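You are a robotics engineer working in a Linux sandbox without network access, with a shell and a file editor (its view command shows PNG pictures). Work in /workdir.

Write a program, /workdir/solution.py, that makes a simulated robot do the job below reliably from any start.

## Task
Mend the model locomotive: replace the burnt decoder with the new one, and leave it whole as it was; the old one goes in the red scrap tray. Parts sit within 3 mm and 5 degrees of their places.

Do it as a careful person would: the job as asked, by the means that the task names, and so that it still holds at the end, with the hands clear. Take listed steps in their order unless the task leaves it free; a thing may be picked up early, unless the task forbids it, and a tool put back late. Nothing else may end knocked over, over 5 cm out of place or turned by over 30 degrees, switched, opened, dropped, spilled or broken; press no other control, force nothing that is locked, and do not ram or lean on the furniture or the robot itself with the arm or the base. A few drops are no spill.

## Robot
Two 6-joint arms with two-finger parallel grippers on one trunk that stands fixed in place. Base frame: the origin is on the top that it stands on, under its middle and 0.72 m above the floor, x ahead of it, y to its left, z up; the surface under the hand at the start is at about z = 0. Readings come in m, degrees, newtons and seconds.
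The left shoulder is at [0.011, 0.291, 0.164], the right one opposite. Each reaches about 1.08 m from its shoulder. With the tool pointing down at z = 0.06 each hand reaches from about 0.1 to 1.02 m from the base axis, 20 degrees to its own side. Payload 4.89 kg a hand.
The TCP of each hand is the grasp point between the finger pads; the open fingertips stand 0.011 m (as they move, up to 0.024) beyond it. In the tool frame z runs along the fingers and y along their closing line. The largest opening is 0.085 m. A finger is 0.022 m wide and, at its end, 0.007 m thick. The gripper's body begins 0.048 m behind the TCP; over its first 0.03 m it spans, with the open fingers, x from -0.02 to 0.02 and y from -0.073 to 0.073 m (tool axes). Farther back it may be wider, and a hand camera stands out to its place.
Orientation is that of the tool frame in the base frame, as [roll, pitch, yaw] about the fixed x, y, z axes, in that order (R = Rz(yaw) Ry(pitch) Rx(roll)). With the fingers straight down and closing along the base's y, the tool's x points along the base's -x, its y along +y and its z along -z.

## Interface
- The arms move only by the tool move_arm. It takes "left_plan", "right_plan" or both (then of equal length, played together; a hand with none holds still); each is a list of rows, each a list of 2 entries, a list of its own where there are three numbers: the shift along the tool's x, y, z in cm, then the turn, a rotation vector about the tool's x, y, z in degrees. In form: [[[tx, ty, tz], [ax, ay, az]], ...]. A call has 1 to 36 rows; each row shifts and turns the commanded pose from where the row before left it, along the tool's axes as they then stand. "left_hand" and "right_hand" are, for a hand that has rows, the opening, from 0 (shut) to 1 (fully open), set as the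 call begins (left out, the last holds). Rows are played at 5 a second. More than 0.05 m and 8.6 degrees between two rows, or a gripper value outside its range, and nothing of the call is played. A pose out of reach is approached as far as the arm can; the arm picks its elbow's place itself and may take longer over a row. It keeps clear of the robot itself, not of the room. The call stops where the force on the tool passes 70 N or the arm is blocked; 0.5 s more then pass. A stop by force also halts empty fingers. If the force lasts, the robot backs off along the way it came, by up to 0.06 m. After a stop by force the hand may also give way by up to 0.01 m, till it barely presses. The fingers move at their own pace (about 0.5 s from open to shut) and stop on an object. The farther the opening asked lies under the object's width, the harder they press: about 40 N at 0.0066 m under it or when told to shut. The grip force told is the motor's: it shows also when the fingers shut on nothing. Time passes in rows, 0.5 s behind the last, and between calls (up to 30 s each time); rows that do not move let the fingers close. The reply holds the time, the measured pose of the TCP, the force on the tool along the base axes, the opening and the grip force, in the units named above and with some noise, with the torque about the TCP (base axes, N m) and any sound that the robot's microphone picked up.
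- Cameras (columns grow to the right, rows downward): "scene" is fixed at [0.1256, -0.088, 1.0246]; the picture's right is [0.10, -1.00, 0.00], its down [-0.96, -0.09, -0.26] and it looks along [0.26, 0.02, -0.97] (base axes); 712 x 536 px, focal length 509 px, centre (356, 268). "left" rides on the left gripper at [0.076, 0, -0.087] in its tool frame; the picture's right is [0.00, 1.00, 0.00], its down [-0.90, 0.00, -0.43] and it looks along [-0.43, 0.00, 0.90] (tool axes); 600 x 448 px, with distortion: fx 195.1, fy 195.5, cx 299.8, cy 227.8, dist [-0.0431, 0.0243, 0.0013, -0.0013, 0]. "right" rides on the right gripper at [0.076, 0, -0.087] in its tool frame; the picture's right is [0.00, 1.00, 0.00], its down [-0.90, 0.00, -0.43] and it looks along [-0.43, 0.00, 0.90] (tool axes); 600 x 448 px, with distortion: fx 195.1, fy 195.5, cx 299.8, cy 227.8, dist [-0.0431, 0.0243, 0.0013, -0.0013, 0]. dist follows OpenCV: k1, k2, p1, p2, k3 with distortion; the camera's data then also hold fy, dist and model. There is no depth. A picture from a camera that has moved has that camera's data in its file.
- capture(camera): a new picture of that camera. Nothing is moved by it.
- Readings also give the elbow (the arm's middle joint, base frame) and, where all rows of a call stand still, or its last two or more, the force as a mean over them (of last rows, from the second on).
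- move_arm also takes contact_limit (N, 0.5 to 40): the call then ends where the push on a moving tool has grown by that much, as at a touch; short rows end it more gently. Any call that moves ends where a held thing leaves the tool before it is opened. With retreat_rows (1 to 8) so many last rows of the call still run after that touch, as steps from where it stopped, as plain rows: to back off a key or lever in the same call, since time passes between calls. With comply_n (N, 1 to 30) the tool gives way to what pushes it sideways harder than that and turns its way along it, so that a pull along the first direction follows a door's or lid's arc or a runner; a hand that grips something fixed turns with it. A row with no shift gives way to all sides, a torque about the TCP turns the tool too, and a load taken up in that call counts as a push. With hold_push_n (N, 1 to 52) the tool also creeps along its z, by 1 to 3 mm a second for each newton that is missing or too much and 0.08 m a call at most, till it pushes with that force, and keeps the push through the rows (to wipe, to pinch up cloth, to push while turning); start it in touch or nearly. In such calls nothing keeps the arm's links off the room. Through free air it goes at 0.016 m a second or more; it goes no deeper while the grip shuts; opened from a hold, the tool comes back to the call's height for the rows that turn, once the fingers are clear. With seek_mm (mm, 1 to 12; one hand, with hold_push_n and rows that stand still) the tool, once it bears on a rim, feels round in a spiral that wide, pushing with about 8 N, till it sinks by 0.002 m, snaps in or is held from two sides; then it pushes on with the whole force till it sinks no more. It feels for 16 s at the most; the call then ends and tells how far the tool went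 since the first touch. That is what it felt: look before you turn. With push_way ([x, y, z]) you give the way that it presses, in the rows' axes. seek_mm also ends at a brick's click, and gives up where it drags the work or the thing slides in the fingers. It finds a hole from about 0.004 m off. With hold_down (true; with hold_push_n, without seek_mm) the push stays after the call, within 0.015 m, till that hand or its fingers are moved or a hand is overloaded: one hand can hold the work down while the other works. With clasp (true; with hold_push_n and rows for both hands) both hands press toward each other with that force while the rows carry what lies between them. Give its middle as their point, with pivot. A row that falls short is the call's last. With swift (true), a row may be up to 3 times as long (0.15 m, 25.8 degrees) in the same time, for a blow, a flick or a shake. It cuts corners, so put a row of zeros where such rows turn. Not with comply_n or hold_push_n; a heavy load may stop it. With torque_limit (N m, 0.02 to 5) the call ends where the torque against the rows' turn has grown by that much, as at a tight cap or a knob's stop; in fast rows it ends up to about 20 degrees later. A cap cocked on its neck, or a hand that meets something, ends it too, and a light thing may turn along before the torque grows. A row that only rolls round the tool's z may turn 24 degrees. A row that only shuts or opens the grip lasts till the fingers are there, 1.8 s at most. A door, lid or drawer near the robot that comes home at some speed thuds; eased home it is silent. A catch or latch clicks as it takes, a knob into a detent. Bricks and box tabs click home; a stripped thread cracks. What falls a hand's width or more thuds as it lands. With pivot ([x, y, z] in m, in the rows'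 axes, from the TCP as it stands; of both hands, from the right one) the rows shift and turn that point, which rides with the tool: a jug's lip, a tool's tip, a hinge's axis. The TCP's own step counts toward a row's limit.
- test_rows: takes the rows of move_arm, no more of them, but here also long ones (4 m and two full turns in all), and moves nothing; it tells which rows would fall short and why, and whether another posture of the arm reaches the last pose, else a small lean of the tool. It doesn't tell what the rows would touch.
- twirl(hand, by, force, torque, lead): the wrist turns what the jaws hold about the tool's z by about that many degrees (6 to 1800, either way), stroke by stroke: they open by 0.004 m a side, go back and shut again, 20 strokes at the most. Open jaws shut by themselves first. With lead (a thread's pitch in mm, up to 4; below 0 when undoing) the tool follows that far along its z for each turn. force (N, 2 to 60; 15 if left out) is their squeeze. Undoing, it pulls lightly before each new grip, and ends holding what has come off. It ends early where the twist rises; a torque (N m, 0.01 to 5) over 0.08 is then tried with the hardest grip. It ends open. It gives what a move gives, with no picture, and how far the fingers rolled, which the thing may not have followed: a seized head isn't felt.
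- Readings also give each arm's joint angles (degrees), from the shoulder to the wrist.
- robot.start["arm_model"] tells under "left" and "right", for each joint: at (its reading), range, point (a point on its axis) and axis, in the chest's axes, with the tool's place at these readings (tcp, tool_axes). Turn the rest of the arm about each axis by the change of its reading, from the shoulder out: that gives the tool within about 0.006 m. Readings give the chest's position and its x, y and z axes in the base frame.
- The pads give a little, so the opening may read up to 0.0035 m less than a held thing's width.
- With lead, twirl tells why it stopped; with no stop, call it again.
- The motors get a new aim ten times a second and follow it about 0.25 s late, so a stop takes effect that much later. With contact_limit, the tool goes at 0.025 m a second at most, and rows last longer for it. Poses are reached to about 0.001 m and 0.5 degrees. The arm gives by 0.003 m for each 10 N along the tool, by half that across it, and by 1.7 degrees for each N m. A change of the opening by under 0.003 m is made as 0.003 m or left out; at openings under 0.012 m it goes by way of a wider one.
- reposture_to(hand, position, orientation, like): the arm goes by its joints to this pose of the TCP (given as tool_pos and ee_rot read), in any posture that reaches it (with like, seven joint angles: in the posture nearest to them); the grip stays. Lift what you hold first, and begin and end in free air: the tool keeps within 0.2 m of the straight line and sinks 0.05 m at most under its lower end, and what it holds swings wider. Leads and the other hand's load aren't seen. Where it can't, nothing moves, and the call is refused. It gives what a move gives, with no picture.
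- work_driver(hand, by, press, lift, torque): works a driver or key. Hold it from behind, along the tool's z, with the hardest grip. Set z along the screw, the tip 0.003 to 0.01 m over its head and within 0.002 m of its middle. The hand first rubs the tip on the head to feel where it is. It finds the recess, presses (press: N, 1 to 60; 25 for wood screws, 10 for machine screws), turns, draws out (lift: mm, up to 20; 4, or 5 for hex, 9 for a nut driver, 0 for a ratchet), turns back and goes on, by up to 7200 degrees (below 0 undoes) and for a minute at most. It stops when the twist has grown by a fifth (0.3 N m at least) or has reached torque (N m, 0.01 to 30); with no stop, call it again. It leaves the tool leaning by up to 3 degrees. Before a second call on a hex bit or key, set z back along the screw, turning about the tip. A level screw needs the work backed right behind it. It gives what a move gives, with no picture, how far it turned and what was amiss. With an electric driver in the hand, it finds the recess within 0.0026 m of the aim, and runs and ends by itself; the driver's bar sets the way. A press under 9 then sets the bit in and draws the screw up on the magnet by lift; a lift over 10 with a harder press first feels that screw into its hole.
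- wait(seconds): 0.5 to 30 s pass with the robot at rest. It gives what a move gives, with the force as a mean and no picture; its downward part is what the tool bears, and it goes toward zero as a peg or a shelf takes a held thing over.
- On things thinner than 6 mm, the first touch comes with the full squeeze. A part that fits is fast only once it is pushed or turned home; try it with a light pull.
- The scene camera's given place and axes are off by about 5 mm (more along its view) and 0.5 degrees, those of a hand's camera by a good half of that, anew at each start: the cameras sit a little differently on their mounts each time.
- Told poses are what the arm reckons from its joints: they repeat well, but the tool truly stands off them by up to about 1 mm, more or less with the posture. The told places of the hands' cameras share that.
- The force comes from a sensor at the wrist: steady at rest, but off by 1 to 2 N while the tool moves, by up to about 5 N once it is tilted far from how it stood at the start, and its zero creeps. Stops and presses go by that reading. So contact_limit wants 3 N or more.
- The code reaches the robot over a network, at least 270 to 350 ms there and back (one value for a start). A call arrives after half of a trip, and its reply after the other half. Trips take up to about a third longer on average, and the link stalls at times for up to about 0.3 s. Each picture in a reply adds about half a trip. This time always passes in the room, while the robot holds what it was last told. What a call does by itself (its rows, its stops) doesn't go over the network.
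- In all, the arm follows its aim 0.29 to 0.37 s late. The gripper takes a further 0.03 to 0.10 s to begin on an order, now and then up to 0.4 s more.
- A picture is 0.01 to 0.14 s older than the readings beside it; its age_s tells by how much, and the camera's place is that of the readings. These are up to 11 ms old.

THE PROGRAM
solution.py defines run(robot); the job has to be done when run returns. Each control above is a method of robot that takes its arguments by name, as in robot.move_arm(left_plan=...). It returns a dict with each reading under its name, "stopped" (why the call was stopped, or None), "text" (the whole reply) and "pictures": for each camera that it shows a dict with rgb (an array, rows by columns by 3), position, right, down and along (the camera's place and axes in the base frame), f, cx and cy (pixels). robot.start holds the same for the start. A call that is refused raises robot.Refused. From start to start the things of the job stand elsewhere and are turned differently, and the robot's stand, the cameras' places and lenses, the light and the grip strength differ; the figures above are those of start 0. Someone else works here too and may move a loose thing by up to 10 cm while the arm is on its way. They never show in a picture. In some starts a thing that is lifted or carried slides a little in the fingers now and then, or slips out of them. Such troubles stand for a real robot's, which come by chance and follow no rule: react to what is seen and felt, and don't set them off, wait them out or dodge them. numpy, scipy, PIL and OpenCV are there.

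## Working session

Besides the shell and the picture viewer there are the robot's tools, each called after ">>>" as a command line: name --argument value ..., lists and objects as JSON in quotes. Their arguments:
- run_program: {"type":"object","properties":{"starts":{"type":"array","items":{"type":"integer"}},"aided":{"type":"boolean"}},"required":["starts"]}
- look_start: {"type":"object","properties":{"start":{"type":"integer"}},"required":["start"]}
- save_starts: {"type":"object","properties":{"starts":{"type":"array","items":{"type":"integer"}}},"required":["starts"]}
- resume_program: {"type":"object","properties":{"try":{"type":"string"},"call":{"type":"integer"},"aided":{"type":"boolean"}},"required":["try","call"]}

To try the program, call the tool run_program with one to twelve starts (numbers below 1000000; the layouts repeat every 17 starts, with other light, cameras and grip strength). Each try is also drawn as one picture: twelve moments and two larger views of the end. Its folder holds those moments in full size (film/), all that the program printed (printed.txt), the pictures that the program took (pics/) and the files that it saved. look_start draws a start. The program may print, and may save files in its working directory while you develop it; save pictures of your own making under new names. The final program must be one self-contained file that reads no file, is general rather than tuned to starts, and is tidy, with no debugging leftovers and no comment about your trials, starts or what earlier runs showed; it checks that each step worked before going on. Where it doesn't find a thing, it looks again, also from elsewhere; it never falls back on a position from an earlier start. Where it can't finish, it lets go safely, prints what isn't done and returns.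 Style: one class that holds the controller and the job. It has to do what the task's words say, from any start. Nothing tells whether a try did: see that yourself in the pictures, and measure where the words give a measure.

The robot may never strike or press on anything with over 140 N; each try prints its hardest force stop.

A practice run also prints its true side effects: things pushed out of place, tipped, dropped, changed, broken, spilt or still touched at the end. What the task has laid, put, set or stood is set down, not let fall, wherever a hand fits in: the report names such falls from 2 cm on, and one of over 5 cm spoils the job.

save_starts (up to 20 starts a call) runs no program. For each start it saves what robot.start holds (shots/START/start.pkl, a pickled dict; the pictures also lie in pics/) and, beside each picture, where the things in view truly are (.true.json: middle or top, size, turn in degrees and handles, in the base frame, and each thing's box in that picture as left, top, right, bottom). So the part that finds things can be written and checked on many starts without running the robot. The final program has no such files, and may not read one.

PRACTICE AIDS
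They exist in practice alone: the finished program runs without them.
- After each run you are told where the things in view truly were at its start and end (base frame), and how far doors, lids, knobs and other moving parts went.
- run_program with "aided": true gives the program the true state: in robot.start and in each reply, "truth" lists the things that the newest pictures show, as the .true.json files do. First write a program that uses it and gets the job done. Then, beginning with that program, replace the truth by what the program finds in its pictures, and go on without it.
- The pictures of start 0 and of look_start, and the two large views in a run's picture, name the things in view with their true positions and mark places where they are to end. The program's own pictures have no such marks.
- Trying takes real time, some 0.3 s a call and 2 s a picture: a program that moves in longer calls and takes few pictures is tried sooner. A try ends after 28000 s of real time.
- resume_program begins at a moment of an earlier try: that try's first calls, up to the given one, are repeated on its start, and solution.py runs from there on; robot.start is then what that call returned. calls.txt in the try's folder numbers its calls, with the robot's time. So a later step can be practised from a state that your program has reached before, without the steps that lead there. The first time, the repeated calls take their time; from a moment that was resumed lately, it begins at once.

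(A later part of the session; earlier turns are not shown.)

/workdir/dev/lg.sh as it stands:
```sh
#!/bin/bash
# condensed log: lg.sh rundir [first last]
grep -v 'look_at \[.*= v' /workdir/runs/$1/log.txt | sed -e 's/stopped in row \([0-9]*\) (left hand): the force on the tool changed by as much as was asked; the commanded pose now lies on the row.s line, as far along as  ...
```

```bash
cd /workdir && cat src/2_vision.py
```

```text
    # Pictures

    def snapshot(self):
        """A picture from the hand's camera, with its colours sorted and its geometry."""
        picture = self.robot.capture(camera="left")["pictures"]["left"]
        pad, tip = self.width() / 2 / MM, reach_of_tips(self.width()) / MM
        finger = [(-12.5, 12.5, pad - 0.5, pad + 16, tip - 40, tip + 1.5), (-21, 21, pad - 2, 85, -140, tip - 22)]
        mirrored = [(x0, x1, -y1, -y0, z0, z1) for x0, x1, y0, y1, z0, z1 in finger]
        screens = [(self.tool(), boxes(*finger, *mirrored, (-40, 40, -60, 60, -140, -62)))]
        lens = np.array([[picture["f"], 0, picture["cx"]], [0, picture.get("fy", picture["f"]), picture["cy"]], [0, 0, 1]])
        return SimpleNamespace(rgb=picture["rgb"].astype(np.float32), colours=sort_colours(picture["rgb"]), told=self.camera_pose(picture),
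                               lens=lens, bend=np.array(picture.get("dist", np.zeros(5)), float), gripper=screens, tool=self.tool(),
                               load=self.held and (self.held, self.tool() @ self.in_hand))

    @staticmethod
    def camera_pose(picture):
        axes = np.array([picture["right"], picture["down"], picture["along"]]).T
        return frame(picture["position"], Rotation.from_matrix(axes).as_matrix())

    def eye(self, view):
        return view.told @ self.mount

    def pixels(self, view, points, eye=None):
        local = carried(inverse(self.eye(view) if eye is None else eye), points)
        x, y = np.moveaxis(local[..., :2] / np.maximum(local[..., 2:], MM), -1, 0)
        k1, k2, p1, p2, _ = view.bend
        r2 = x * x + y * y
        swell = 1 + k1 * r2 + k2 * r2 * r2
        bent = np.stack([x * swell + 2 * p1 * x * y + p2 * (r2 + 2 * x * x),
                         y * swell + 2 * p2 * x * y + p1 * (r2 + 2 * y * y)], -1)
        return bent * view.lens.diagonal()[:2] + view.lens[:2, 2]

    def rays(self, view, pixels):
        flat = cv2.undistortPoints(np.asarray(pixels, float).reshape(-1, 1, 2), view.lens, view.bend)[:, 0]
        directions = np.c_[flat, np.ones(len(flat))] @ self.eye(view)[:3, :3].T
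        return directions / np.linalg.norm(directions, axis=1, keepdims=True)

    def on_level(self, view, pixels, height):
        """Where the rays through the pixels meet a level plane."""
        origin, rays = self.eye(view)[:3, 3], self.rays(view, pixels)
        return origin + rays * (height - origin[2]) / np.minimum(rays[:, 2:], -0.05)

    @staticmethod
    def unhidden(origin, points, screens):
        """Which points none of the screens, each a pose and its boxes, hides from the origin."""
        seen = np.ones(len(points), bool)
        for pose, parts in screens:
            start = carried(inverse(pose), origin)
            seen &= cast(parts, start, carried(inverse(pose), points) - start).min(0, initial=1) > 0.985
        return seen

    def screens(self, view, name):
        """All that may hide the named thing in a picture."""
        load = [(view.load[1], MODELS[view.load[0]].boxes)] if view.load and view.load[0] != name else []
        return view.gripper + load + self.solids([name])

    # Finding things by their colours

    def blobs(self, name, view):
        """Middles of the patches of a thing's main colour that no other known thing explains, the largest first."""
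        colour = MODELS[name].colours[0]
        mask = cv2.morphologyEx(np.uint8(view.colours[colour] > 0), cv2.MORPH_OPEN, np.ones((2, 2)))
        if not len(rows):
            return []
        origin, ground = self.eye(view)[:3, 3], self.on_level(view, np.c_[columns, rows], 0)
        alike = [(pose, self.shape(other).boxes[[c == colour or other == "leaflet" for c in self.shape(other).colours]])
                 for other, pose in [*self.poses.items(), *filter(None, [view.load])] if other != name]
        alike = [(pose, parts + [[-4 * MM], [4 * MM]]) for pose, parts in alike]
        keep = self.unhidden(origin, ground, view.gripper + alike + list(self.fixtures.values()))
        mask[rows, columns] = keep & (ground[:, 0] > -0.03) & (np.abs(ground[:, 1]) < 0.7)
        _, labels = cv2.connectedComponents(cv2.dilate(mask, np.ones((5, 5))))
        size = np.prod(np.diff(MODELS[name].boxes[0], axis=0)[0, :2])
        found = []
        for label in range(1, labels.max() + 1):
            spots = np.argwhere((labels == label) & (mask > 0))[:, ::-1]
            area = len(spots) * (origin[2] / view.lens[0, 0]) ** 2
            if 0.12 * size < area < 15 * size:
                found.append((len(spots), spots.mean(0)))
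        return [middle for _, middle in sorted(found, key=lambda blob: -blob[0])]

    def samples(self, name, view, middle, radius, count):
        """Rays round a point, through pixels where nothing else hides the named thing, and the colours seen there."""
        origin = self.eye(view)[:3, 3]
        ball = middle + radius * np.array(list(product((-1, 0, 1), repeat=3))) / 1.2
        spots, limit = self.pixels(view, ball), np.array(view.rgb.shape[1::-1]) - 1
        low, high = spots.min(0).clip(0, limit), spots.max(0).clip(0, limit)
        stride = max(1.0, np.sqrt(np.prod(high - low) / count))
        spots = np.mgrid[low[0]:high[0] + 0.5:stride, low[1]:high[1] + 0.5:stride].reshape(2, -1).T.astype(int)
        rays = self.rays(view, spots)
        depth = np.minimum(np.linalg.norm(middle - origin), origin[2] / np.maximum(-rays[:, 2:], 0.05))
        keep = self.unhidden(origin, origin + rays * (depth - 0.012), self.screens(view, name))
        return origin, rays[keep], {colour: votes[spots[keep, 1], spots[keep, 0]] for colour, votes in view.colours.items()}

    @staticmethod
    def agreement(shape, poses, sample):
        """For each pose: the votes of the sampled pixels for it less those against it, and all votes cast."""
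        origin, rays, seen = sample
        starts = np.einsum("nji,nj->ni", poses[:, :3, :3], origin - poses[:, :3, 3])
        reaches = cast(shape.boxes, starts[:, None], rays @ poses[:, :3, :3])
        votes = np.array([seen[colour] for colour in shape.colours])[reaches.argmin(0), np.arange(len(rays))]
        votes *= np.isfinite(reaches.min(0))
        return votes.sum(1), np.abs(votes).sum(1)

    def match(self, shape, seeds, samples, spread):
        """The pose that fits the colours best, found by varying the best seeds less and less."""
        poses, random = np.array(seeds), np.random.default_rng(0)
        for scale in (1, 0.7, 0.5, 0.35, 0.2, 0.1, 0):
            scores = sum(self.agreement(shape, poses, sample)[0] for sample in samples)
            best = poses[np.argsort(-scores)[:int(4 + 16 * scale)]]
            changes = random.normal(size=(len(best), 12, 6)) * spread * scale
            poses = np.array([*best, *[nudged(pose, change) for pose, some in zip(best, changes) for change in some]])
        return best[0]

    def likeness(self, name, pose, view, enough=20):
        """From 1, where a picture shows the thing just at that pose, down to -1; nearer to 0 the less is in sight."""
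        shape = self.shape(name)
        sample = self.samples(name, view, pose[:3, 3], np.linalg.norm(shape.boxes, axis=2).max(), 2500)
        score, covered = self.agreement(shape, pose[None], sample)
        return score[0] / max(covered[0], enough)

    # Measuring things by their edges

    def outline(self, name, pose, view, reach):
        """Seeks a thing's edges within reach (pixels) of where the pose puts them.

        Returns rows of: model point (3), the edge's normal in the picture (2), its place along that normal, a weight.
        """
        shape, eye = self.shape(name), self.eye(view)[:3, 3]
        origin, found = carried(inverse(pose), eye), [np.zeros((0, 7))]
        for index, ((colour, rounding, _), box) in enumerate(zip(shape.parts, shape.boxes)):
            is_flat = box[1, 2] - box[0, 2] < MM
            if rounding is None or (is_flat and origin[2] - box[1, 2] < 0.25 * np.linalg.norm(origin - box.mean(0))):
                continue
            points, outward, along = self.silhouette(box, rounding * MM, origin, view.lens[0, 0])
            pixel = np.linalg.norm(points - origin, axis=1, keepdims=True) / view.lens[0, 0]
            screens = [(pose, np.delete(shape.boxes, index, 0)), *self.screens(view, name)]
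            spots = self.pixels(view, carried(pose, points))
            seen = np.all((spots > reach + 4) & (spots < np.array(view.rgb.shape[1::-1]) - reach - 5), 1)
            for side in (-1.5, 1.5):
                seen &= self.unhidden(eye, carried(pose, points + side * pixel * outward), screens)
            if seen.any():
                points, spots = points[seen], spots[seen]
                tangents = self.pixels(view, carried(pose, points + along[seen] * MM)) - spots
                normals = tangents[:, ::-1] * [1, -1] / np.linalg.norm(tangents, axis=1, keepdims=True)
                away = self.pixels(view, carried(pose, points + outward[seen] * MM)) - spots
                normals *= np.sign(np.sum(normals * away, 1, keepdims=True))
                offsets, weights = self.steepest_fall(view.rgb @ np.float32(TINTS[colour]), spots, normals, reach)
                weights /= 1 + (0.3 * rounding * MM / pixel[seen, 0]) ** 2
                found.append(np.c_[points, normals, np.sum(spots * normals, 1) + offsets, weights])
        return np.vstack(found)

    @staticmethod
    def silhouette(box, rounding, origin, focal):
        """Points on the outline of a rounded box seen from the origin, with their outward and along-edge directions."""
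        core = box + [[rounding], [-rounding]]
        facing, rows = np.array([origin < core[0], origin > core[1]]), [np.zeros((0, 9))]
        for (a, b, c), side_b, side_c in product(((0, 1, 2), (1, 2, 0), (2, 0, 1)), (0, 1), (0, 1)):
            ends = core.copy()
            ends[:, b], ends[:, c] = core[side_b, b], core[side_c, c]
            sight = (ends - origin) / np.linalg.norm(ends - origin, axis=1, keepdims=True)
            length = focal * np.linalg.norm(sight[1] - sight[0])
            if facing[side_b, b] != facing[side_c, c] and length > 6:
                line = ends[0] + np.linspace(2.2 / length, 1 - 2.2 / length, int(min(length / 2, 40)))[:, None] * (ends[1] - ends[0])
                normal = np.cross(np.eye(3)[a], line[0] - origin)
                normal *= np.sign(normal @ (line[0] - box.mean(0))) / np.linalg.norm(normal)
                rows.append(np.c_[line + rounding * normal, np.tile(np.r_[normal, np.eye(3)[a]], (len(line), 1))])
        return np.hsplit(np.vstack(rows), 3)

    @staticmethod
    def steepest_fall(image, spots, normals, reach):
        """How far along each normal the image falls most steeply, and a weight for how clearly."""
        steps, rows = np.arange(-reach - 2, reach + 2.01, 0.25), np.arange(len(spots))
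        grid, tangents = spots[:, None] + steps[:, None] * normals[:, None], normals[:, None, ::-1] * [1, -1]
        profile = np.mean([cv2.remap(image, np.float32(grid + k * tangents), None, cv2.INTER_CUBIC) for k in (-0.8, 0, 0.8)], 0)
        fall = -4 * ndimage.gaussian_filter1d(profile, 2.4, axis=1, order=1, mode="nearest")
        is_peak = (fall[:, 1:-1] >= fall[:, :-2]) & (fall[:, 1:-1] >= fall[:, 2:])
        peak = 1 + np.argmax(is_peak * fall[:, 1:-1] * np.exp(-0.5 * (steps[1:-1] / (reach + 1)) ** 2), 1)
        left, top, right = (fall[rows, peak + k] for k in (-1, 0, 1))
        offsets = steps[peak] + 0.125 * ((left - right) / np.minimum(left - 2 * top + right, -1e-6)).clip(-1, 1)
        return offsets, ((top - 4) / 10).clip(0, 1) * (np.abs(offsets) < reach)

    def fit(self, name, pose, views, spread, axes=np.eye(3), mount_spread=np.zeros(6), reach=5):
        """Refines a pose, and the camera's mount if it has a spread, by the thing's edges.

        Returns the pose and the share of the edges that it meets in the picture where that is least.
        """
        spreads, mount, change = np.r_[spread, mount_spread], self.mount, np.zeros(12)

        def placed(change):
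            return nudged(pose, (change * spreads)[:6], axes), nudged(mount, (change * spreads)[6:])

        def misses(change):
            thing, camera = placed(change)
            return np.concatenate([np.sum(self.pixels(view, carried(thing, rows[:, :3]), view.told @ camera) * rows[:, 3:5], 1)
                                   - rows[:, 5] for view, rows in zip(views, edges)])

        for reach in np.geomspace(reach, 1.5, 5):
            edges = [self.outline(name, placed(change)[0], view, reach) for view in views]
            trust = np.concatenate([rows[:, 6] for rows in edges])
            slopes = np.array([(misses(change + 0.01 * unit) - misses(change)) / 0.01 for unit in np.eye(12)])
            for _ in range(4):
                miss = misses(change)
                weighted = slopes * trust / (1 + (5 * miss / reach) ** 2)
                change -= np.linalg.solve(weighted @ slopes.T + np.eye(12), weighted @ miss + change)
            self.mount = placed(change)[1]
        met = np.split((np.abs(misses(change)) < 0.8) & (trust > 0.05), np.cumsum([len(rows) for rows in edges])[:-1])
        return placed(change)[0], min(some.sum() / max(len(some), 10) for some in met)

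    # Recognising things

    def recognise(self, name, views):
        """Finds a thing in the pictures, as near to its last known place as it can. Returns whether it did."""
        shape, known, is_loose = self.shape(name), self.poses.get(name), name in SEATS
        radius = 1.3 * np.linalg.norm(shape.boxes[..., :2], axis=2).max()
        turns = [turned(Z * yaw) for yaw in range(0, 360, 10)]
        for place in self.likely_places(name, views)[:4]:
            samples = [self.samples(name, view, place, radius, 600 if is_loose else 1200) for view in views]
            if is_loose:
                seeds = [frame(place, axes) for axes in [*turns, *Rotation.random(600, 0).as_matrix()]]
                pose = self.match(shape, seeds, samples, np.r_[[130 * radius] * 3, LOOSE[3:]])
                pose = self.which_way_up(name, pose, views)
            else:
                seeds = [frame(place * [1, 1, 0], axes) @ frame(X * radius * shift)
                         for axes in turns for shift in (0, 0.2, 0.4)]
                pose = self.match(shape, seeds + [known] * (known is not None), samples, STANDING)
            if name in TWINS:
                own, twin = (sum(self.agreement(MODELS[which], np.array([pose, pose @ HALF_TURN]), sample)[0]
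                                 for sample in samples).max() for which in (name, TWINS[name]))
                if twin > 1.2 * own:
                    continue
            if min(self.likeness(name, pose, view) for view in views) > (0.25 if name in ("tray", "holder") else 0.4):
                is_reversed = known is not None and pose[:3, 0] @ known[:3, 0] < 0
                self.poses[name] = pose @ HALF_TURN if is_reversed and name not in ("chassis", "old decoder") else pose
                return True
        return False

    def likely_places(self, name, views):
        """Where the patches of a thing's colour lie, those nearest to its last known place first."""
        leads = [(view, self.rays(view, spots)) for view in views if (spots := self.blobs(name, view))]

        def at_height(height):
            return [origin + ray * (height - origin[2]) / ray[2]
                    for view, rays in leads for ray in rays for origin in [self.eye(view)[:3, 3]]]

        places = at_height(0.08 if name == "chassis" else 0.015)
        if name in SEATS:
            places += [place for place in at_height(0.07) if np.linalg.norm(place - self.seat("hood")[:3, 3]) < 0.09]
        if name in self.poses:
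            known = self.poses[name][:3, 3] + Z * 0.08 * (name == "chassis")
            places = sorted([known, *places], key=lambda place: np.linalg.norm(place - known))
        if name in SEATS:
            places = [self.triangulate(leads, place) for place in places]
        return [place for k, place in enumerate(places) if all(np.linalg.norm(place - other) > 0.015 for other in places[:k])]

    def which_way_up(self, name, pose, views):
        """A part looks much alike when rolled by quarter turns, so each is fitted and the likest is taken."""
        known = self.poses.get(name, np.eye(4))
        guesses = [pose @ frame(axes=turned(X * roll)) for roll in (0, 90, 180, 270)]
        guesses += [frame(pose[:3, 3], turned(Z * heading(pose)))] + [known] * int(apart(pose, known)[0] < 0.03)

        def merit(pose, share):
            distance, angle = apart(pose, known)
            is_unmoved = distance < 4 * MM and angle < 10
            likeness = np.mean([self.likeness(name, pose, view) for view in views])
            return likeness + 0.2 * share + 0.04 * pose[2, 2] + 0.03 * is_unmoved

        return max((self.fit(name, guess, views, LOOSE) for guess in guesses), key=lambda fitted: merit(*fitted))[0]

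    def triangulate(self, leads, place):
        """The point where the rays to one patch cross, starting from a guess."""
        for _ in range(2):
            normal, right = 1e-3 * np.eye(3), 1e-3 * place
            for view, rays in leads:
                origin = self.eye(view)[:3, 3]
                across = min((np.eye(3) - np.outer(ray, ray) for ray in rays), key=lambda m: np.linalg.norm(m @ (place - origin)))
                if np.linalg.norm(across @ (place - origin)) < 0.07:
                    normal, right = normal + across, right + across @ origin
            place = np.linalg.solve(normal, right)
        return place

    def find_wall_and_leaflet(self, view):
        """The wall stands where the mat ends; the leaflet's foot is a white strip with mat before and beside it."""
        mat = cv2.morphologyEx(np.uint8(view.colours["green"] > 0), cv2.MORPH_OPEN, np.ones((7, 7)))
        wall = np.percentile(self.on_level(view, np.argwhere(mat)[::7, ::-1], 0)[:, 0], 99.8)
        self.fixtures["wall"] = frame(X * wall), boxes((0, 500, -1000, 1000, 0, 1000))
        sample = self.samples("leaflet", view, np.array([wall - 0.2, 0, 0]), 0.33, 12000)
        seeds = [frame((wall - back, y, 0), turned(Z * yaw))
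                 for back, y, yaw in product(np.arange(0.18, 0.33, 0.02), np.arange(-0.3, 0.31, 0.05), (-20, -10, 0, 10, 20))]
        pose = self.match(LEAFLET_FOOT, seeds, [sample], np.array([10, 25, 0, 0, 0, 4]))
        score, covered = self.agreement(LEAFLET_FOOT, pose[None], sample)
        if score[0] > 0.4 * max(covered[0], 50):
            self.poses["leaflet"] = pose

    def read_label(self, views):
        """Turns the new decoder's pose so that its label reads along x. Returns how clear the reading was."""
        name, ink, verdict = "new decoder", lettering("DECODER"), 0
        grid = np.stack([*np.meshgrid(np.linspace(-11, 11, 89), np.linspace(4, -4, 33)), np.full((33, 89), 6)], -1) * MM
        for view in views:
            origin = carried(inverse(self.poses[name]), self.eye(view)[:3, 3])
            if origin[2] > 0.6 * np.linalg.norm(origin):
                pose, _ = self.fit(name, self.poses[name], [view], np.ones(6), reach=2)
                spots = np.float32(self.pixels(view, carried(pose, grid)))
                label = cv2.remap(view.rgb.mean(2), spots, None, cv2.INTER_CUBIC)
                verdict -= np.sum(label * ink) / (label[8:-8, 6:-6].std() * 36 + 1)
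        if verdict < 0:
            self.poses[name] = self.poses[name] @ HALF_TURN
        return abs(verdict)

    # Looking

    def glance(self, besides=None):
        """Takes a picture, and follows up the things in it that no longer stand where they were."""
        view = self.snapshot()
        for name in set(self.poses) - {"leaflet", besides}:
            if self.likeness(name, self.poses[name], view, 150) < -0.3:
                self.recognise(name, [view])
        return view

    def look_at(self, point, distance, name=None, earlier=()):
        """Takes a picture of a point from a clear place unlike those of the earlier pictures, if there is one."""
        hand, solids = self.hand_and_load(self.width()), self.solids()
        aim = np.array([-0.05 if self.held == "hood" else -0.28, 0, 1])
        former = [self.rays(view, self.pixels(view, point))[0] for view in earlier]
        options, yaw_now = [], self.left_arm(self.tool()[None])[2]
        for far, yaw, lean in product((1, 1.25, 1.6), range(0, 360, 15), (-10, 5, 25)):
            axes = pointing_down(facing(self.tool()) + yaw, lean)
            sight = axes @ aim / np.linalg.norm(aim)
            if all(sight @ other < 0.96 for other in former):
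                novelty = min([abs(wrapped(facing(axes) - facing(view.tool))) for view in earlier] + [90])
                options.append((4 * far + lean / 40 - novelty / 50, frame(point - sight * distance * far - axes @ self.camera, axes)))
        costs, tools = map(np.array, zip(*options))
        costs += np.abs(self.left_arm(tools)[2] - yaw_now) / 200
        costs += 10 * ~self.unhidden(point, (tools @ frame(self.camera))[:, :3, 3], self.solids([name]))
        usable = np.flatnonzero(self.fits(tools, hand, 0.02, solids))
        for tool in tools[usable[np.argsort(costs[usable])[:5]]]:
            if poses := self.route(tool):
                self.go(poses)
                return self.glance(name)
        return None

    def survey(self):
        """Looks over the whole mat from above."""
        for place, lean in (((0.29, -0.03, 0.36), -5), ((0.25, -0.18, 0.34), 5), ((0.27, 0.1, 0.36), -5)):
            self.travel(frame(place, pointing_down(0, lean)))
            view = self.glance()
            if "leaflet" not in self.poses:
                self.find_wall_and_leaflet(view)
            wanted = [name for name in ("chassis", "tray", "holder") if name not in self.poses]
            if all([self.recognise(name, [view]) for name in wanted]) and "leaflet" in self.poses:
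                return

    def search(self, name):
        """Looks for a thing, first at likely places and then all over the mat. Returns the picture that shows it."""
        likely = [self.poses[other][:2, 3] for other in (name, "holder", "chassis", "tray") if other in self.poses]
        for x, y in likely + list(product((0.2, 0.38, 0.56), (-0.4, -0.2, 0, 0.2))):
            view = self.look_at(np.array([x, y, 0.015]), 0.22, name) or self.look_at(np.array([x, y, 0.12]), 0.17, name)
            if view and self.recognise(name, [view]):
                return view
        raise Trouble(f"the {name} was not found")

    def examine(self, name, count):
        """Measures a thing from so many sides and returns the pictures. Follows it or searches if it has moved."""
        views, distance = [], {"chassis": 0.18, "tray": 0.2, "hood": 0.16}.get(name, 0.125)
        for _ in range(count + 4):
            view = None
            if name in self.poses:
                middle = self.poses[name][:3, 3] + Z * {"chassis": 0.07, "tray": 0.02}.get(name, 0)
                view = self.look_at(middle, distance, name, views)
            if view and self.recognise(name, views + [view]):
                views.append(view)
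            elif view and views and self.recognise(name, [view]):
                views = [view]
            else:
                views = [self.search(name)]
            if len(views) == count:
                if name in SEATS:
                    self.measure_neighbours(name, views)
                return views
        raise Trouble(f"the {name} could not be measured")

    def measure_neighbours(self, name, views):
        """Refines the places of the things that stand near a loose part, as the fingers must pass between them."""
        for other in {"chassis", "tray", "holder"} & set(self.poses):
            pose = self.poses[other]
            seen = [view for view in views if self.likeness(other, pose, view, 400) > 0.3]
            if seen and apart(pose, self.poses[name])[0] < 0.15:
                if other == "tray":
                    samples = [self.samples(other, view, pose[:3, 3], 0.09, 3000) for view in seen]
                    self.poses[other] = self.match(MODELS[other], [pose], samples, STANDING / 3)
                else:
                    self.poses[other], _ = self.fit(other, pose, seen, STANDING / 3, reach=7)

    def confirm(self, name, view):
        """Makes sure by a picture that a thing is still where it was measured, and refines its place."""
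        pose = self.poses[name]
        if self.likeness(name, pose, view) > 0.2:
            if name == "tray":
                return
            refined, share = self.fit(name, pose, [view], STANDING * [0.3, 0.3, 0, 0, 0, 0.2])
            if share > 0.4:
                self.poses[name] = refined
                return
        raise Trouble(f"the {name} is no longer where it was")

    def check_load(self, view):
        """Measures how the held thing sits in the fingers; it may have slid."""
        name, tool = self.held, self.tool()
        pose = tool @ self.in_hand
        sample = self.samples(name, view, pose[:3, 3], 1.5 * np.linalg.norm(MODELS[name].boxes, axis=2).max(), 1500)
        slid = np.array([raised(pose, -drop) for drop in np.arange(0, 0.025, MM)])
        guess = slid[np.argmax(self.agreement(MODELS[name], slid, sample)[0])]
        pose, share = self.fit(name, guess, [view], IN_HAND, tool[:3, :3], reach=4)
        if share > 0.4:
            self.in_hand = inverse(tool) @ pose
        return share > 0.4

    def calibrate(self):
        """Finds how the camera sits on its mount, from pictures all round the locomotive."""
        for _ in range(3):
            views = self.examine("chassis", 4)
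            for reach in (10, 3):
                self.poses["chassis"], share = self.fit("chassis", self.poses["chassis"], views, STANDING,
                                                        mount_spread=MOUNT, reach=reach)
            if share > 0.55:
                return
            self.mount = np.eye(4)
        raise Trouble("the camera could not be calibrated")
```

```bash
cd /workdir && cat src/3_job.py
```

```text
    # Choosing grips and places

    @staticmethod
    def grips(name, pose):
        """Ways to hold a part that lies so: the tool's pose in the part's frame, the width held, and a cost."""
        def pinched(points, slack=0):
            return points[(np.abs(points[:, 0] - aside) < 0.011 + slack) & (np.abs(depth - 0.018 - points[:, 2]) < 0.018 + slack)]

        clouds = [np.array(list(product(*np.linspace(low, high, 9).T))) for low, high in MODELS[name].boxes[:2]]
        deepest, least_share = (13 * MM, 0.06) if name == "hood" else (8.5 * MM, 0.2)
        closings = [(Z * 0, 0), (Z * 180, 0), (Z * 90, 0.3), (-Z * 90, 0.3), (X * 90, 1), (-X * 90, 1)]
        for (turn, drawback), lean in product(closings, range(-180, 180, 10)):
            axes = turned(turn) @ pointing_down(0, lean)
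            slant = 180 - tilt(pose[:3, :3] @ axes)
            if slant > 62 or abs(pose[2, :3] @ axes[:, 1]) > 0.6:
                continue
            body, stub = (cloud @ axes for cloud in clouds)
            half = body.max(0)
            for shift, depth in product((0, 0.5, -0.5, 1, -1), np.arange(deepest, -half[2], -deepest / 4)):
                aside = shift * half[0]
                held = pinched(body)
                surely, perhaps = (np.r_[body[:, 1], pinched(stub, slack)[:, 1]] for slack in (-3 * MM, 5 * MM))
                width = np.ptp(surely)
                if np.ptp(perhaps) - MM < width < 0.045 and len(held) > least_share * len(body) and depth - held[:, 2].min() > 7 * MM:
                    place = axes @ [aside, surely.min() + width / 2, depth - reach_of_tips(width)]
                    cost = drawback + (deepest - depth) / deepest + 2 * abs(shift) + (slant / 40) ** 2
                    yield SimpleNamespace(pose=frame(place, axes), width=width, cost=cost)

    @staticmethod
    def is_seating_grip(grip_pose):
        """Whether a part is held well, straight from above, with the camera on the side of the cab."""
        ahead, _, above = grip_pose[:3, 3]
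        return apart(grip_pose, frame(axes=pointing_down(0)))[1] < 9 and abs(ahead) < 4.5 * MM and above < 0.027

    def places_on_mat(self, name, near):
        """Poses, with their costs, for a part on free mat near a point: upright, or else as a step toward that."""
        room = np.linalg.norm(MODELS[name].boxes[0, 1]) + (0.03 if name == "hood" else 0.05)
        grid = np.array(list(product(np.arange(0.14, 0.55, 0.02), np.arange(-0.3, 0.27, 0.02))))
        spheres = np.array([[[x, y, 0.01, room], [x, y, 0.2, 0.13]] for x, y in grid])
        spare = [[*pose[:3, 3], 0.06] for other, pose in self.poses.items() if "decoder" in other and other != name]
        grid = grid[gap(spheres, self.solids([name]), np.vstack([self.idle_arm, *spare])) > 0]
        posts = np.array([self.column("left")[0, :2], self.column("right")[0, :2], (0, 0)])
        cramp = np.maximum([0.38, 0.25, 0.27] - cdist(grid, posts), 0).sum(1)
        spots = []
        for spot in grid[np.argsort(np.linalg.norm(grid - near[:2], axis=1) + 3 * cramp)]:
            if len(spots) < 5 and all(np.linalg.norm(spot - other) > 0.06 for other in spots):
                spots.append(spot)
        now = tilt(self.tool() @ self.in_hand if self.held == name else self.pose_of(name))
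        axis, rolls = (Y, (0, 90, -90)) if name == "hood" else (X, (0, 43, -43, 90, -90, 110, -110))
        rests = [(resting(name, frame(axes=turned(axis * roll))), abs(roll) / 10) for roll in rolls if abs(roll) < now + 12]
        places = [(frame((*spot, 0), turned(Z * yaw)) @ rest, cost + rank / 2)
                  for (rank, spot), yaw, (rest, cost) in product(enumerate(spots), range(0, 360, 20), rests)]
        retakes = np.array([pose @ frame(Z * 0.016, pointing_down(error)) for pose, _ in places for error in (-14, 0, 14)])
        is_handy = self.fits(retakes.reshape(-1, 4, 4), self.hand_spheres(0.052), 0.005, self.solids([name]))
        return [place for place, handy in zip(places, is_handy.reshape(-1, 3).all(1)) if handy or tilt(place[0]) > 1]

    def places_in_tray(self):
        tray = self.poses["tray"]
        return [(resting("old decoder", tray @ frame(X * shift, turned(Z * yaw) @ turned(axis * roll)), 4 * MM),
                 abs(shift) * 40 + abs(roll) / 30)
                for shift, yaw, (axis, roll) in product((0, 0.02, -0.02), range(0, 360, 30),
                                                        [(Y, 0), (Y, 15), (Y, 30), (X, 90), (X, -90), (X, 180)])]

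    def rank_places(self, name, grip_pose, width, places, start):
        """Those places (pose, cost) where the hand can let go of a part held so, the handiest from a start first."""
        if not places:
            return []
        hand, solids = np.vstack([self.hand_spheres(width + 0.012), self.hand_spheres(width)]), self.solids([name])
        poses, costs = map(np.array, zip(*places))
        tools = poses @ grip_pose
        yaws = self.left_arm(np.array([start, *tools]))[2]
        costs = costs + (np.degrees(np.arccos(-tools[:, 2, 2].clip(-1, 1))) / 40) ** 2 + np.abs(yaws[1:] - yaws[0]) / 120
        kept = np.flatnonzero((tools[:, 2, 2] < -0.4) & (np.abs(tools[:, 2, 1]) < 0.3) & (lowest(moved(tools, hand)) > 0.5 * MM))
        for up in (0, HOVER):
            kept = kept[self.fits(raised(tools[kept], up), hand, 1.5 * MM, solids)] if len(kept) else kept
        return [places[k][:1] + (costs[k],) for k in kept[np.argsort(costs[kept])]]

    def best_grip(self, name, places=None):
        """The handiest grip that can take a part where it lies and bring it to one of the places, or onto its seat."""
        pose, others, options = self.pose_of(name), self.solids([name]), []
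        for grip in sorted(self.grips(name, pose), key=lambda grip: grip.cost):
            if len(options) > 12 and grip.cost > sorted(option.cost for option in options)[12]:
                break
            if places is None and not self.is_seating_grip(grip.pose):
                continue
            tools = np.array([raised(pose @ grip.pose, up) for up in (0, 0.012, HOVER)])
            for squeeze, play, margin in ((0, 0.012, 2.5 * MM), (1, 0.008, 1.5 * MM), (3, 0.005, 0.5 * MM)):
                opened = self.hand_spheres(grip.width + play)
                if (self.hand_room(tools[0], opened, [(pose, MODELS[name].boxes)]) > 0
                        and self.fits(tools, np.vstack([opened, self.hand_spheres(grip.width)]), margin, others).all()):
                    onward = [(None, 0)] if places is None else self.rank_places(name, grip.pose, grip.width, places, tools[0])
                    if onward:
                        failures = sum(np.less(apart(tools[0], other), (0.015, 25)).all() for other in self.failed_grips)
                        grip.opening, grip.cost = grip.width + play, grip.cost + squeeze + onward[0][1] + 3 * failures
                        options.append(grip)
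                    break
        options.sort(key=lambda grip: grip.cost)
        return next((grip for grip in options[:30] if self.can_reach(pose @ grip.pose, grip.opening)), None)

    # Handling parts

    def push_clear(self, name):
        """Pushes a part toward free mat with the shut fingertips, if there is a way to."""
        pose, hand, others = self.poses[name], self.hand_spheres(0), self.solids([name])
        points, strokes = moved(pose, filled(MODELS[name])), []
        for yaw, length in product(range(0, 360, 10), (0.06, 0.12)):
            way = turned(Z * yaw) @ X
            shifts = np.array([frame(way * distance) for distance in np.linspace(0, length, 7)])
            rooms = gap(moved(shifts, points), others, self.idle_arm)
            if rooms.min() < min(rooms[0], 0) - 4 * MM:
                continue
            tips = pose[:3, 3] + way * (np.min((points[:, :3] - pose[:3, 3]) @ way) - 0.02) - Z * 2 * MM
            for swing, lean in product(range(0, 360, 45), (0, 15, -15, 30)):
                start = frame(tips, pointing_down(yaw + swing, lean)) @ frame(-Z * reach_of_tips(0))
                if (self.fits(np.array([start, raised(start, HOVER)]), hand, 0, self.solids()).all()
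                        and self.fits(shifts @ start, hand, 0, others).all()):
                    remoteness = np.linalg.norm(pose[:3, 3] + way * length - (0.3, -0.05, 0))
                    strokes.append((0.1 * remoteness - rooms[-1] + abs(lean) / 3000, start, shifts[-1]))
        for _, start, shift in sorted(strokes, key=lambda stroke: stroke[0])[:20]:
            if self.can_reach(start, MM):
                self.grip(0)
                self.travel(raised(start, HOVER))
                self.slide(start, 5 * MM, contact_limit=5)
                self.play(between(start, shift @ start, 5 * MM), contact_limit=5)
                self.play([frame(-0.1 * shift[:3, 3]) @ self.tool()])
                self.poses[name] = frame(self.tool()[:3, 3] - start[:3, 3]) @ pose
                return

    def pick(self, name, grip):
        """Takes a part and lifts it clear."""
        if grip is None:
            if name in self.poses:
                self.push_clear(name)
            raise Trouble(f"the fingers find no room round the {name}")
        holder = "chassis" if name in self.fitted else name
        self.failed_grips.append(self.pose_of(name) @ grip.pose)
        self.grip(grip.opening)
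        self.travel(raised(self.pose_of(name) @ grip.pose, HOVER))
        self.confirm(holder, self.glance(holder))
        target = self.pose_of(name) @ grip.pose
        over = raised(target, HOVER - 5 * MM)
        self.go(between(self.tool(), over, 4 * MM) + between(over, target, 4 * MM), contact_limit=5)
        self.settle(target)
        if self.likeness(holder, self.poses[holder], self.snapshot()) < -0.35:
            raise Trouble(f"the {holder} is no longer where it was")
        start, weight = self.tool(), self.state["left_ft_force"][2]
        self.grip(0)
        if abs(self.width() - grip.width) > 4 * MM:
            self.grip(grip.opening)
            raise Trouble(f"the fingers did not shut on the {name}")
        self.held, self.held_width, self.in_hand = name, self.width(), inverse(start) @ self.pose_of(name)
        self.fitted = [part for part in self.fitted if part != name]
        self.poses.pop(name, None)
        self.slide(raised(start, 0.012), 2 * MM)
        if weight - self.state["left_ft_force"][2] > 10:
            self.slide(start, 2 * MM)
            self.let_go()
            raise Trouble(f"the {name} did not come free")
        self.failed_grips.clear()
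        self.slide(raised(start, HOVER), 0.008)

    def let_go(self):
        name, self.held = self.held, None
        self.poses[name] = self.tool() @ self.in_hand
        self.grip(self.held_width + 0.012)
        self.slide(raised(self.tool(), HOVER), 0.008)

    def set_down(self, places, into=None):
        """Sets the held part down at one of the places, and lets go once it is felt to rest."""
        name = self.held
        self.check_load(self.glance(name))
        ranked = self.rank_places(name, inverse(self.in_hand), self.held_width, places, self.tool())
        place = next((pose for pose, _ in ranked[:30] if self.can_reach(pose @ inverse(self.in_hand))), None)
        if place is None:
            raise Trouble(f"there is no room to set the {name} down")
        self.travel(raised(place @ inverse(self.in_hand), HOVER))
        view = self.glance(into)
        if into:
            self.confirm(into, view)
        is_measured = self.check_load(view)
        if self.feel_down(place @ inverse(self.in_hand), 0.04) > 7 * MM and is_measured:
            raise Trouble(f"something is in the way of the {name}")
        self.let_go()

    def fetch_upright(self, name):
        """Takes a loose part in the seating grip, setting it upright on the mat first where that is needed."""
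        for _ in range(6):
            if not self.held:
                views = self.examine(name, 3)
                is_known = name == "hood" or self.read_label(views) > 0.2 or tilt(self.poses[name]) < 10
                self.pick(name, is_known and self.best_grip(name)
                          or self.best_grip(name, self.places_on_mat(name, self.poses[name][:3, 3])))
            if self.is_seating_grip(inverse(self.in_hand)):
                return
            self.put_load_aside()
        raise Trouble(f"the {name} could not be taken the right way up")

    def press_home(self, name, clear, ahead):
        """Brings the held part over its seat, lowers it by touch and presses till its catch snaps.

        It is measured at the height clear over the seat, and comes down from there so far ahead of the cab.
        """
        def aim(height, forward=0):
            return self.seat(name) @ frame((forward, 0, height)) @ inverse(self.in_hand)

        self.check_load(self.glance(name))
        self.travel(aim(clear, ahead))
        for _ in range(3):
            view = self.glance("chassis")
            self.check_load(view)
            if not self.is_seating_grip(inverse(self.in_hand)):
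                raise Trouble(f"the {name} has slid too far in the fingers")
            self.confirm("chassis", view)
            self.settle(aim(clear, ahead))
            self.slide(aim(0.012, ahead), 4 * MM, contact_limit=5)
            self.check_load(self.snapshot())
            self.settle(aim(0.01))
            self.latched = False
            on_rim = self.feel_down(aim(0), 4 * MM) > 3.5 * MM
            for force in (26, 36):
                if not self.latched:
                    self.play([self.tool()] * 8, hold_push_n=force, **(dict(seek_mm=3) if on_rim else {}))
            if self.latched:
                self.let_go()
                return
            self.slide(raised(self.tool(), 0.016), 3 * MM)
            self.slide(aim(clear, ahead), 0.008)
        self.put_load_aside()
        raise Trouble(f"the {name} did not snap home")

    def check_seated(self, name):
        """Makes sure by pictures from two sides that a part sits true on its seat."""
        views = self.examine(name, 2)
        fitted = self.fit(name, self.seat(name), views, LOOSE)[0]
        distance, angle = apart(fitted, self.seat(name))
        is_there = min(self.likeness(name, fitted, view) for view in views) > 0.4
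        if not (self.latched and is_there and distance < 2.8 * MM and angle < 5):
            raise Trouble(f"the {name} does not sit true")
        self.fitted.append(name)
        del self.poses[name]

    def is_scrapped(self):
        """Looks whether the old decoder lies in the tray."""
        if not self.recognise("tray", self.examine("old decoder", 2)):
            self.examine("tray", 1)
        x, y, z = np.abs(carried(inverse(self.poses["tray"]), self.poses["old decoder"][:3, 3]))
        return x < 0.057 and y < 0.042 and z < 0.024

    # The job

    def prepare(self):
        if self.tool()[2, 3] < 0.36:
            self.slide(raised(self.tool(), 0.365 - self.tool()[2, 3]), 0.035)
        self.survey()
        self.calibrate()
        self.search("new decoder")

    def take_hood_off(self):
        if "hood" in self.fitted:
            self.examine("chassis", 1)
            self.pick("hood", self.best_grip("hood"))
        self.fetch_upright("hood")
        away = self.poses["chassis"][:3, 3] - self.poses["new decoder"][:3, 3]
        self.set_down(self.places_on_mat("hood", self.tool()[:3, 3] + 0.1 * away / np.linalg.norm(away)))
        self.examine("hood", 1)

    def scrap_old_decoder(self):
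        name = "old decoder"
        if not self.held:
            if name not in self.fitted and self.is_scrapped():
                return
            self.examine(*(("chassis", 1) if name in self.fitted else (name, 3)))
            self.pick(name, self.best_grip(name) or self.best_grip(name, self.places_in_tray())
                      or self.best_grip(name, self.places_on_mat(name, self.poses[name][:3, 3])))
        self.examine("tray", 1)
        self.set_down(self.places_in_tray(), "tray")
        if not self.is_scrapped():
            raise Trouble("the old decoder is not in the tray")

    def fit_new_decoder(self):
        self.fetch_upright("new decoder")
        self.press_home("new decoder", 0.02, 0)
        self.check_seated("new decoder")

    def put_hood_on(self):
        self.fetch_upright("hood")
        self.press_home("hood", 0.075, 1.5 * MM)
        self.check_seated("hood")

    def back_off(self):
        """Lifts the hand, opens it if it has shut on nothing, and looks what has become of the things."""
        self.play(between(self.tool(), raised(self.tool(), np.clip(0.36 - self.tool()[2, 3], 0, HOVER)), 0.008))
        if not self.held and self.width() < 0.02:
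            self.grip(0.03)
        self.glance()

    def put_load_aside(self):
        if self.held:
            self.set_down(self.places_on_mat(self.held, self.tool()[:3, 3]))

    def attempt(self, step):
        """Does a step, starting it afresh from what is seen after each trouble. Returns the last trouble, or None."""
        trouble = None
        for count in range(9):
            try:
                if trouble:
                    self.back_off()
                if count % 3 == 2:
                    self.put_load_aside()
                step()
                return None
            except (Trouble, self.robot.Refused) as error:
                trouble = error
        return trouble

    def withdraw(self):
        self.put_load_aside()
        self.travel(frame((0.29, -0.03, 0.36), pointing_down(0)))

    def run(self):
        steps = {"finding the things": self.prepare, "taking the hood off": self.take_hood_off,
                 "scrapping the old decoder": self.scrap_old_decoder, "fitting the new decoder": self.fit_new_decoder,
                 "putting the hood back": self.put_hood_on, "checking the scrap tray": self.scrap_old_decoder}
        self.park_idle_arm()
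        for index, step in enumerate(steps.values()):
            if trouble := self.attempt(step):
                print(f"Stopped, as {trouble}. Not done: {', '.join(list(steps)[index:])}.")
                break
        else:
            print("The new decoder is in, the hood is back on and the old decoder lies in the scrap tray.")
        self.attempt(self.withdraw)


def run(robot):
    Mender(robot).run()
```

```bash
cd /workdir && cat dev/logger.py && cat dev/build.py && cat dev/drop.py && cat dev/lg2.sh && ls runs | tail -30
```

```text
# ---- development logger (not part of the final program)
np.set_printoptions(suppress=True)
import pickle, builtins, time, traceback, functools
def _log(*a): builtins.print(*a, file=open('log.txt', 'a'))
def _d(x):
    if isinstance(x, np.ndarray) and x.shape == (4, 4): return f"{(x[:3,3]/MM).round(1).tolist()}h{heading(x):.1f}t{tilt(x):.1f}"
    if isinstance(x, np.ndarray): return str(x.round(3).tolist()) if x.size < 8 else 'arr'
    if isinstance(x, (float, np.floating)): return f"{x:.4g}"
    if isinstance(x, SimpleNamespace): return f"grip({_d(x.pose)} {turn_of(inverse(frame(axes=pointing_down(0)))@x.pose).round()} o{x.opening:.3f} c{x.cost:.2f})" if hasattr(x, 'cost') else f"v{getattr(x,'n','?')}"
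    if isinstance(x, (list, tuple)): return '[' + ','.join(map(_d, x)) + ']' if len(x) < 6 else f'list{len(x)}'
    return str(x)
class _Rec:
    def __init__(s, r): s.r = r; s.start = r.start; s.Refused = r.Refused; s.log = []; s.truth = {}; s.state = r.start; s.job = None; s.calls = 0; s.take(r.start)
    def take(s, rep):
        t = rep.get('truth')
        for x in ((t['things'] if isinstance(t, dict) else t) if t else ()):
            o = s.truth.get(x['name'])
            if o and 'centre' in x and np.linalg.norm(np.subtract(o['centre'], x['centre'])) > 0.0025 and not (s.job and s.job.held): _log('      TRUTH moved', x['name'], o['centre'], o['yaw'], '->', x['centre'], x['yaw'], x['tilt'])
            s.truth[x['name']] = x
    def __getattr__(s, n):
        def f(**kw):
            s.calls += 1; rep = getattr(s.r, n)(**kw); s.take(rep)
            if 'left_tool_pos' in rep:
                s.state = rep
                extra = [l[:260] for l in rep['text'].split('\n') if not l.startswith(('left', 'right', 'chest', 'time_s', 'truth', 'head', 'stops so far'))]
                if extra or 'hold_push_n' in kw: _log(f'      #{s.calls}', rep['time_s'], {k: v for k, v in kw.items() if 'plan' not in k}, extra, rep['left_tool_pos'], rep['left_ft_force'], rep['left_gripper_width'])
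            if n == 'capture':
                j = s.job; p = dict(rep['pictures'][kw['camera']]); p['rgb'] = cv2.imencode('.png', p['rgb'])[1]
                s.log.append(dict(pic=p, call=s.calls, read={k: v for k, v in s.state.items() if k not in ('pictures', 'arm_model', 'text', 'truth')}, truth=dict(s.truth),
                                  job=dict(poses=dict(j.poses), fitted=list(j.fitted), held=j.held, in_hand=j.in_hand, held_width=j.held_width, mount=j.mount, fixtures=dict(j.fixtures), idle_arm=j.idle_arm, camera=j.camera, chest=j.chest, arms=j.arms)))
            return rep
        return f
_depth = [0]
_TRUE = {'chassis': 'locomotive chassis', 'hood': 'engine hood', 'old decoder': 'burnt decoder', 'new decoder': 'new decoder', 'tray': 'red scrap tray', 'leaflet': 'locomotive leaflet'}
def _wrap(name, enter):
    f = getattr(Mender, name)
    @functools.wraps(f)
    def g(self, *a, **k):
        pad = ' ' * _depth[0]; t0 = time.process_time(); args = ' '.join(map(_d, a))
        if enter: _log(f"{pad}{self.state['time_s']} #{self.robot.calls} > {name} {args}")
        _depth[0] += 1
        try: r = f(self, *a, **k)
        except Exception as e:
            if not getattr(e, 'told', 0): _log(f"{pad}!! {name} {args}: {type(e).__name__} {e}"); e.told = 1
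            raise
        finally: _depth[0] -= 1
        x = ''; n = a[0] if a and isinstance(a[0], str) else self.held if name == 'check_load' else None
        if name in ('recognise', 'confirm') and n in self.poses: x = _d(self.poses[n])
        if name == 'check_load': x = f"{(self.in_hand[:3,3]/MM).round(2)} {turn_of(self.in_hand@frame(axes=pointing_down(0))).round(1)} world {_d(self.tool()@self.in_hand)}"
        if name == 'pick': x = f"{(self.in_hand[:3,3]/MM).round(2)}"
        if name == 'calibrate': x = str(np.r_[self.mount[:3, 3] / MM, turn_of(self.mount)].round(2)) + _d(self.poses['chassis'])
        if name == 'find_wall_and_leaflet': x = _d(self.fixtures['wall'][0]) + _d(self.poses.get('leaflet')); n = 'leaflet'
        if name == 'look_at': x = _d(self.tool())
        if name == 'settle': x = f"{((self.tool()[:3,3]-a[0][:3,3])/MM).round(2)} {turn_of(self.tool()@inverse(a[0])).round(2)} #{self.robot.calls}"; args = ''
        if name == 'check_seated': x = str(self.robot.truth.get(_TRUE['chassis'])['centre']) if self.robot.truth else ''
        if name == 'park_idle_arm': x = _d(self.joints('right'))
        t = self.robot.truth.get(_TRUE.get(n))
        if x and t: x += f" TRUE {t['centre']} {t['yaw']} {t['tilt']}"
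        if x or not enter: _log(f"{pad}{name} {args} = {_d(r)} {x} ({time.process_time()-t0:.1f}s)")
        return r
    setattr(Mender, name, g)
for _n in 'prepare take_hood_off scrap_old_decoder fit_new_decoder put_hood_on withdraw survey search examine calibrate pick set_down press_home check_seated let_go back_off'.split(): _wrap(_n, True)
for _n in 'settle recognise confirm check_load read_label best_grip feel_down find_wall_and_leaflet look_at park_idle_arm'.split(): _wrap(_n, False)
_snap = Mender.snapshot
def _snapshot(self):
    v = _snap(self); v.n = len(self.robot.log) - 1; return v
Mender.snapshot = _snapshot
def run(robot):
    r = _Rec(robot); r.job = j = Mender(r)
    try: j.run()
    except Exception: _log(traceback.format_exc()); raise
    finally:
        _log('END', r.state['time_s'], 'calls', r.calls, 'pics', len(r.log), 'cpu', round(time.process_time())); pickle.dump(r.log, open('log.pkl', 'wb'))
import sys
R=lambda f:open('/workdir/'+f).read()
s=R('src/0_head.py')+'\n\nclass Mender:\n    """Holds the robot\'s controls, what is known of the things, and the steps of the job."""\n\n'+R('src/1_motion.py')+R('src/2_vision.py')+R('src/3_job.py')
if '-d' in sys.argv: s+=R('dev/logger.py')
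for a in sys.argv[1:]:
    if a.endswith('.py'): s+='\n'+R(a)
compile(s,'solution.py','exec'); open('/workdir/solution.py','w').write(s); print(len(s.split('\n')),'lines')
# dev patch: lets parts fall during carries, to exercise the recovery
_travel = Mender.travel
def _dropping(self, goal):
    if not hasattr(self, 'rng'):
        self.rng = np.random.default_rng(int(abs(self.robot.start['pictures']['left']['rgb'].sum())) % 100000); self.dropped = set()
    key = (self.held, 'new decoder' in self.fitted)
    if self.held and key not in self.dropped:
        self.dropped.add(key)
        poses = self.route(goal)
        k = int(self.rng.uniform(0.05, 0.9) * len(poses))
        self.go(poses[:k + 1])
        _log('      DROP', self.held, _d(self.tool() @ self.in_hand))
        still = [[[0, 0, 0], [0, 0, 0]]] * 3
        self.robot.move_arm(left_plan=still, left_hand=float((self.width() + 0.008) / WIDE_OPEN))
        self.state = self.robot.move_arm(left_plan=still, left_hand=0.0)
        self.go([self.tool()])
    _travel(self, goal)
Mender.travel = _dropping
#!/bin/bash
# shorter log: lg2.sh rundir pattern count
/workdir/dev/lg.sh $1 1 5000 | grep -v 'settle\|> examine\|> let_go\|touch r\|check_load\|^ *pick\|rec .*\[v[0-9]*\] = True\|> back_off\|confirm' | awk "/$2/{p=1} p" | sed -e 's/RuntimeError//' | cut -c1-${4:-150} | head -$3
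009_start0
009_start1
009_start7
009_start9
010_start10
010_start11
010_start12
010_start13
010_start14
010_start15
010_start2
010_start3
010_start4
010_start5
010_start6
010_start8
011_start5
012_start10
012_start12
012_start16
012_start5
013_start1
013_start14
013_start5
013_start7
014_start1
014_start14
014_start5
014_start7
015_start5
```

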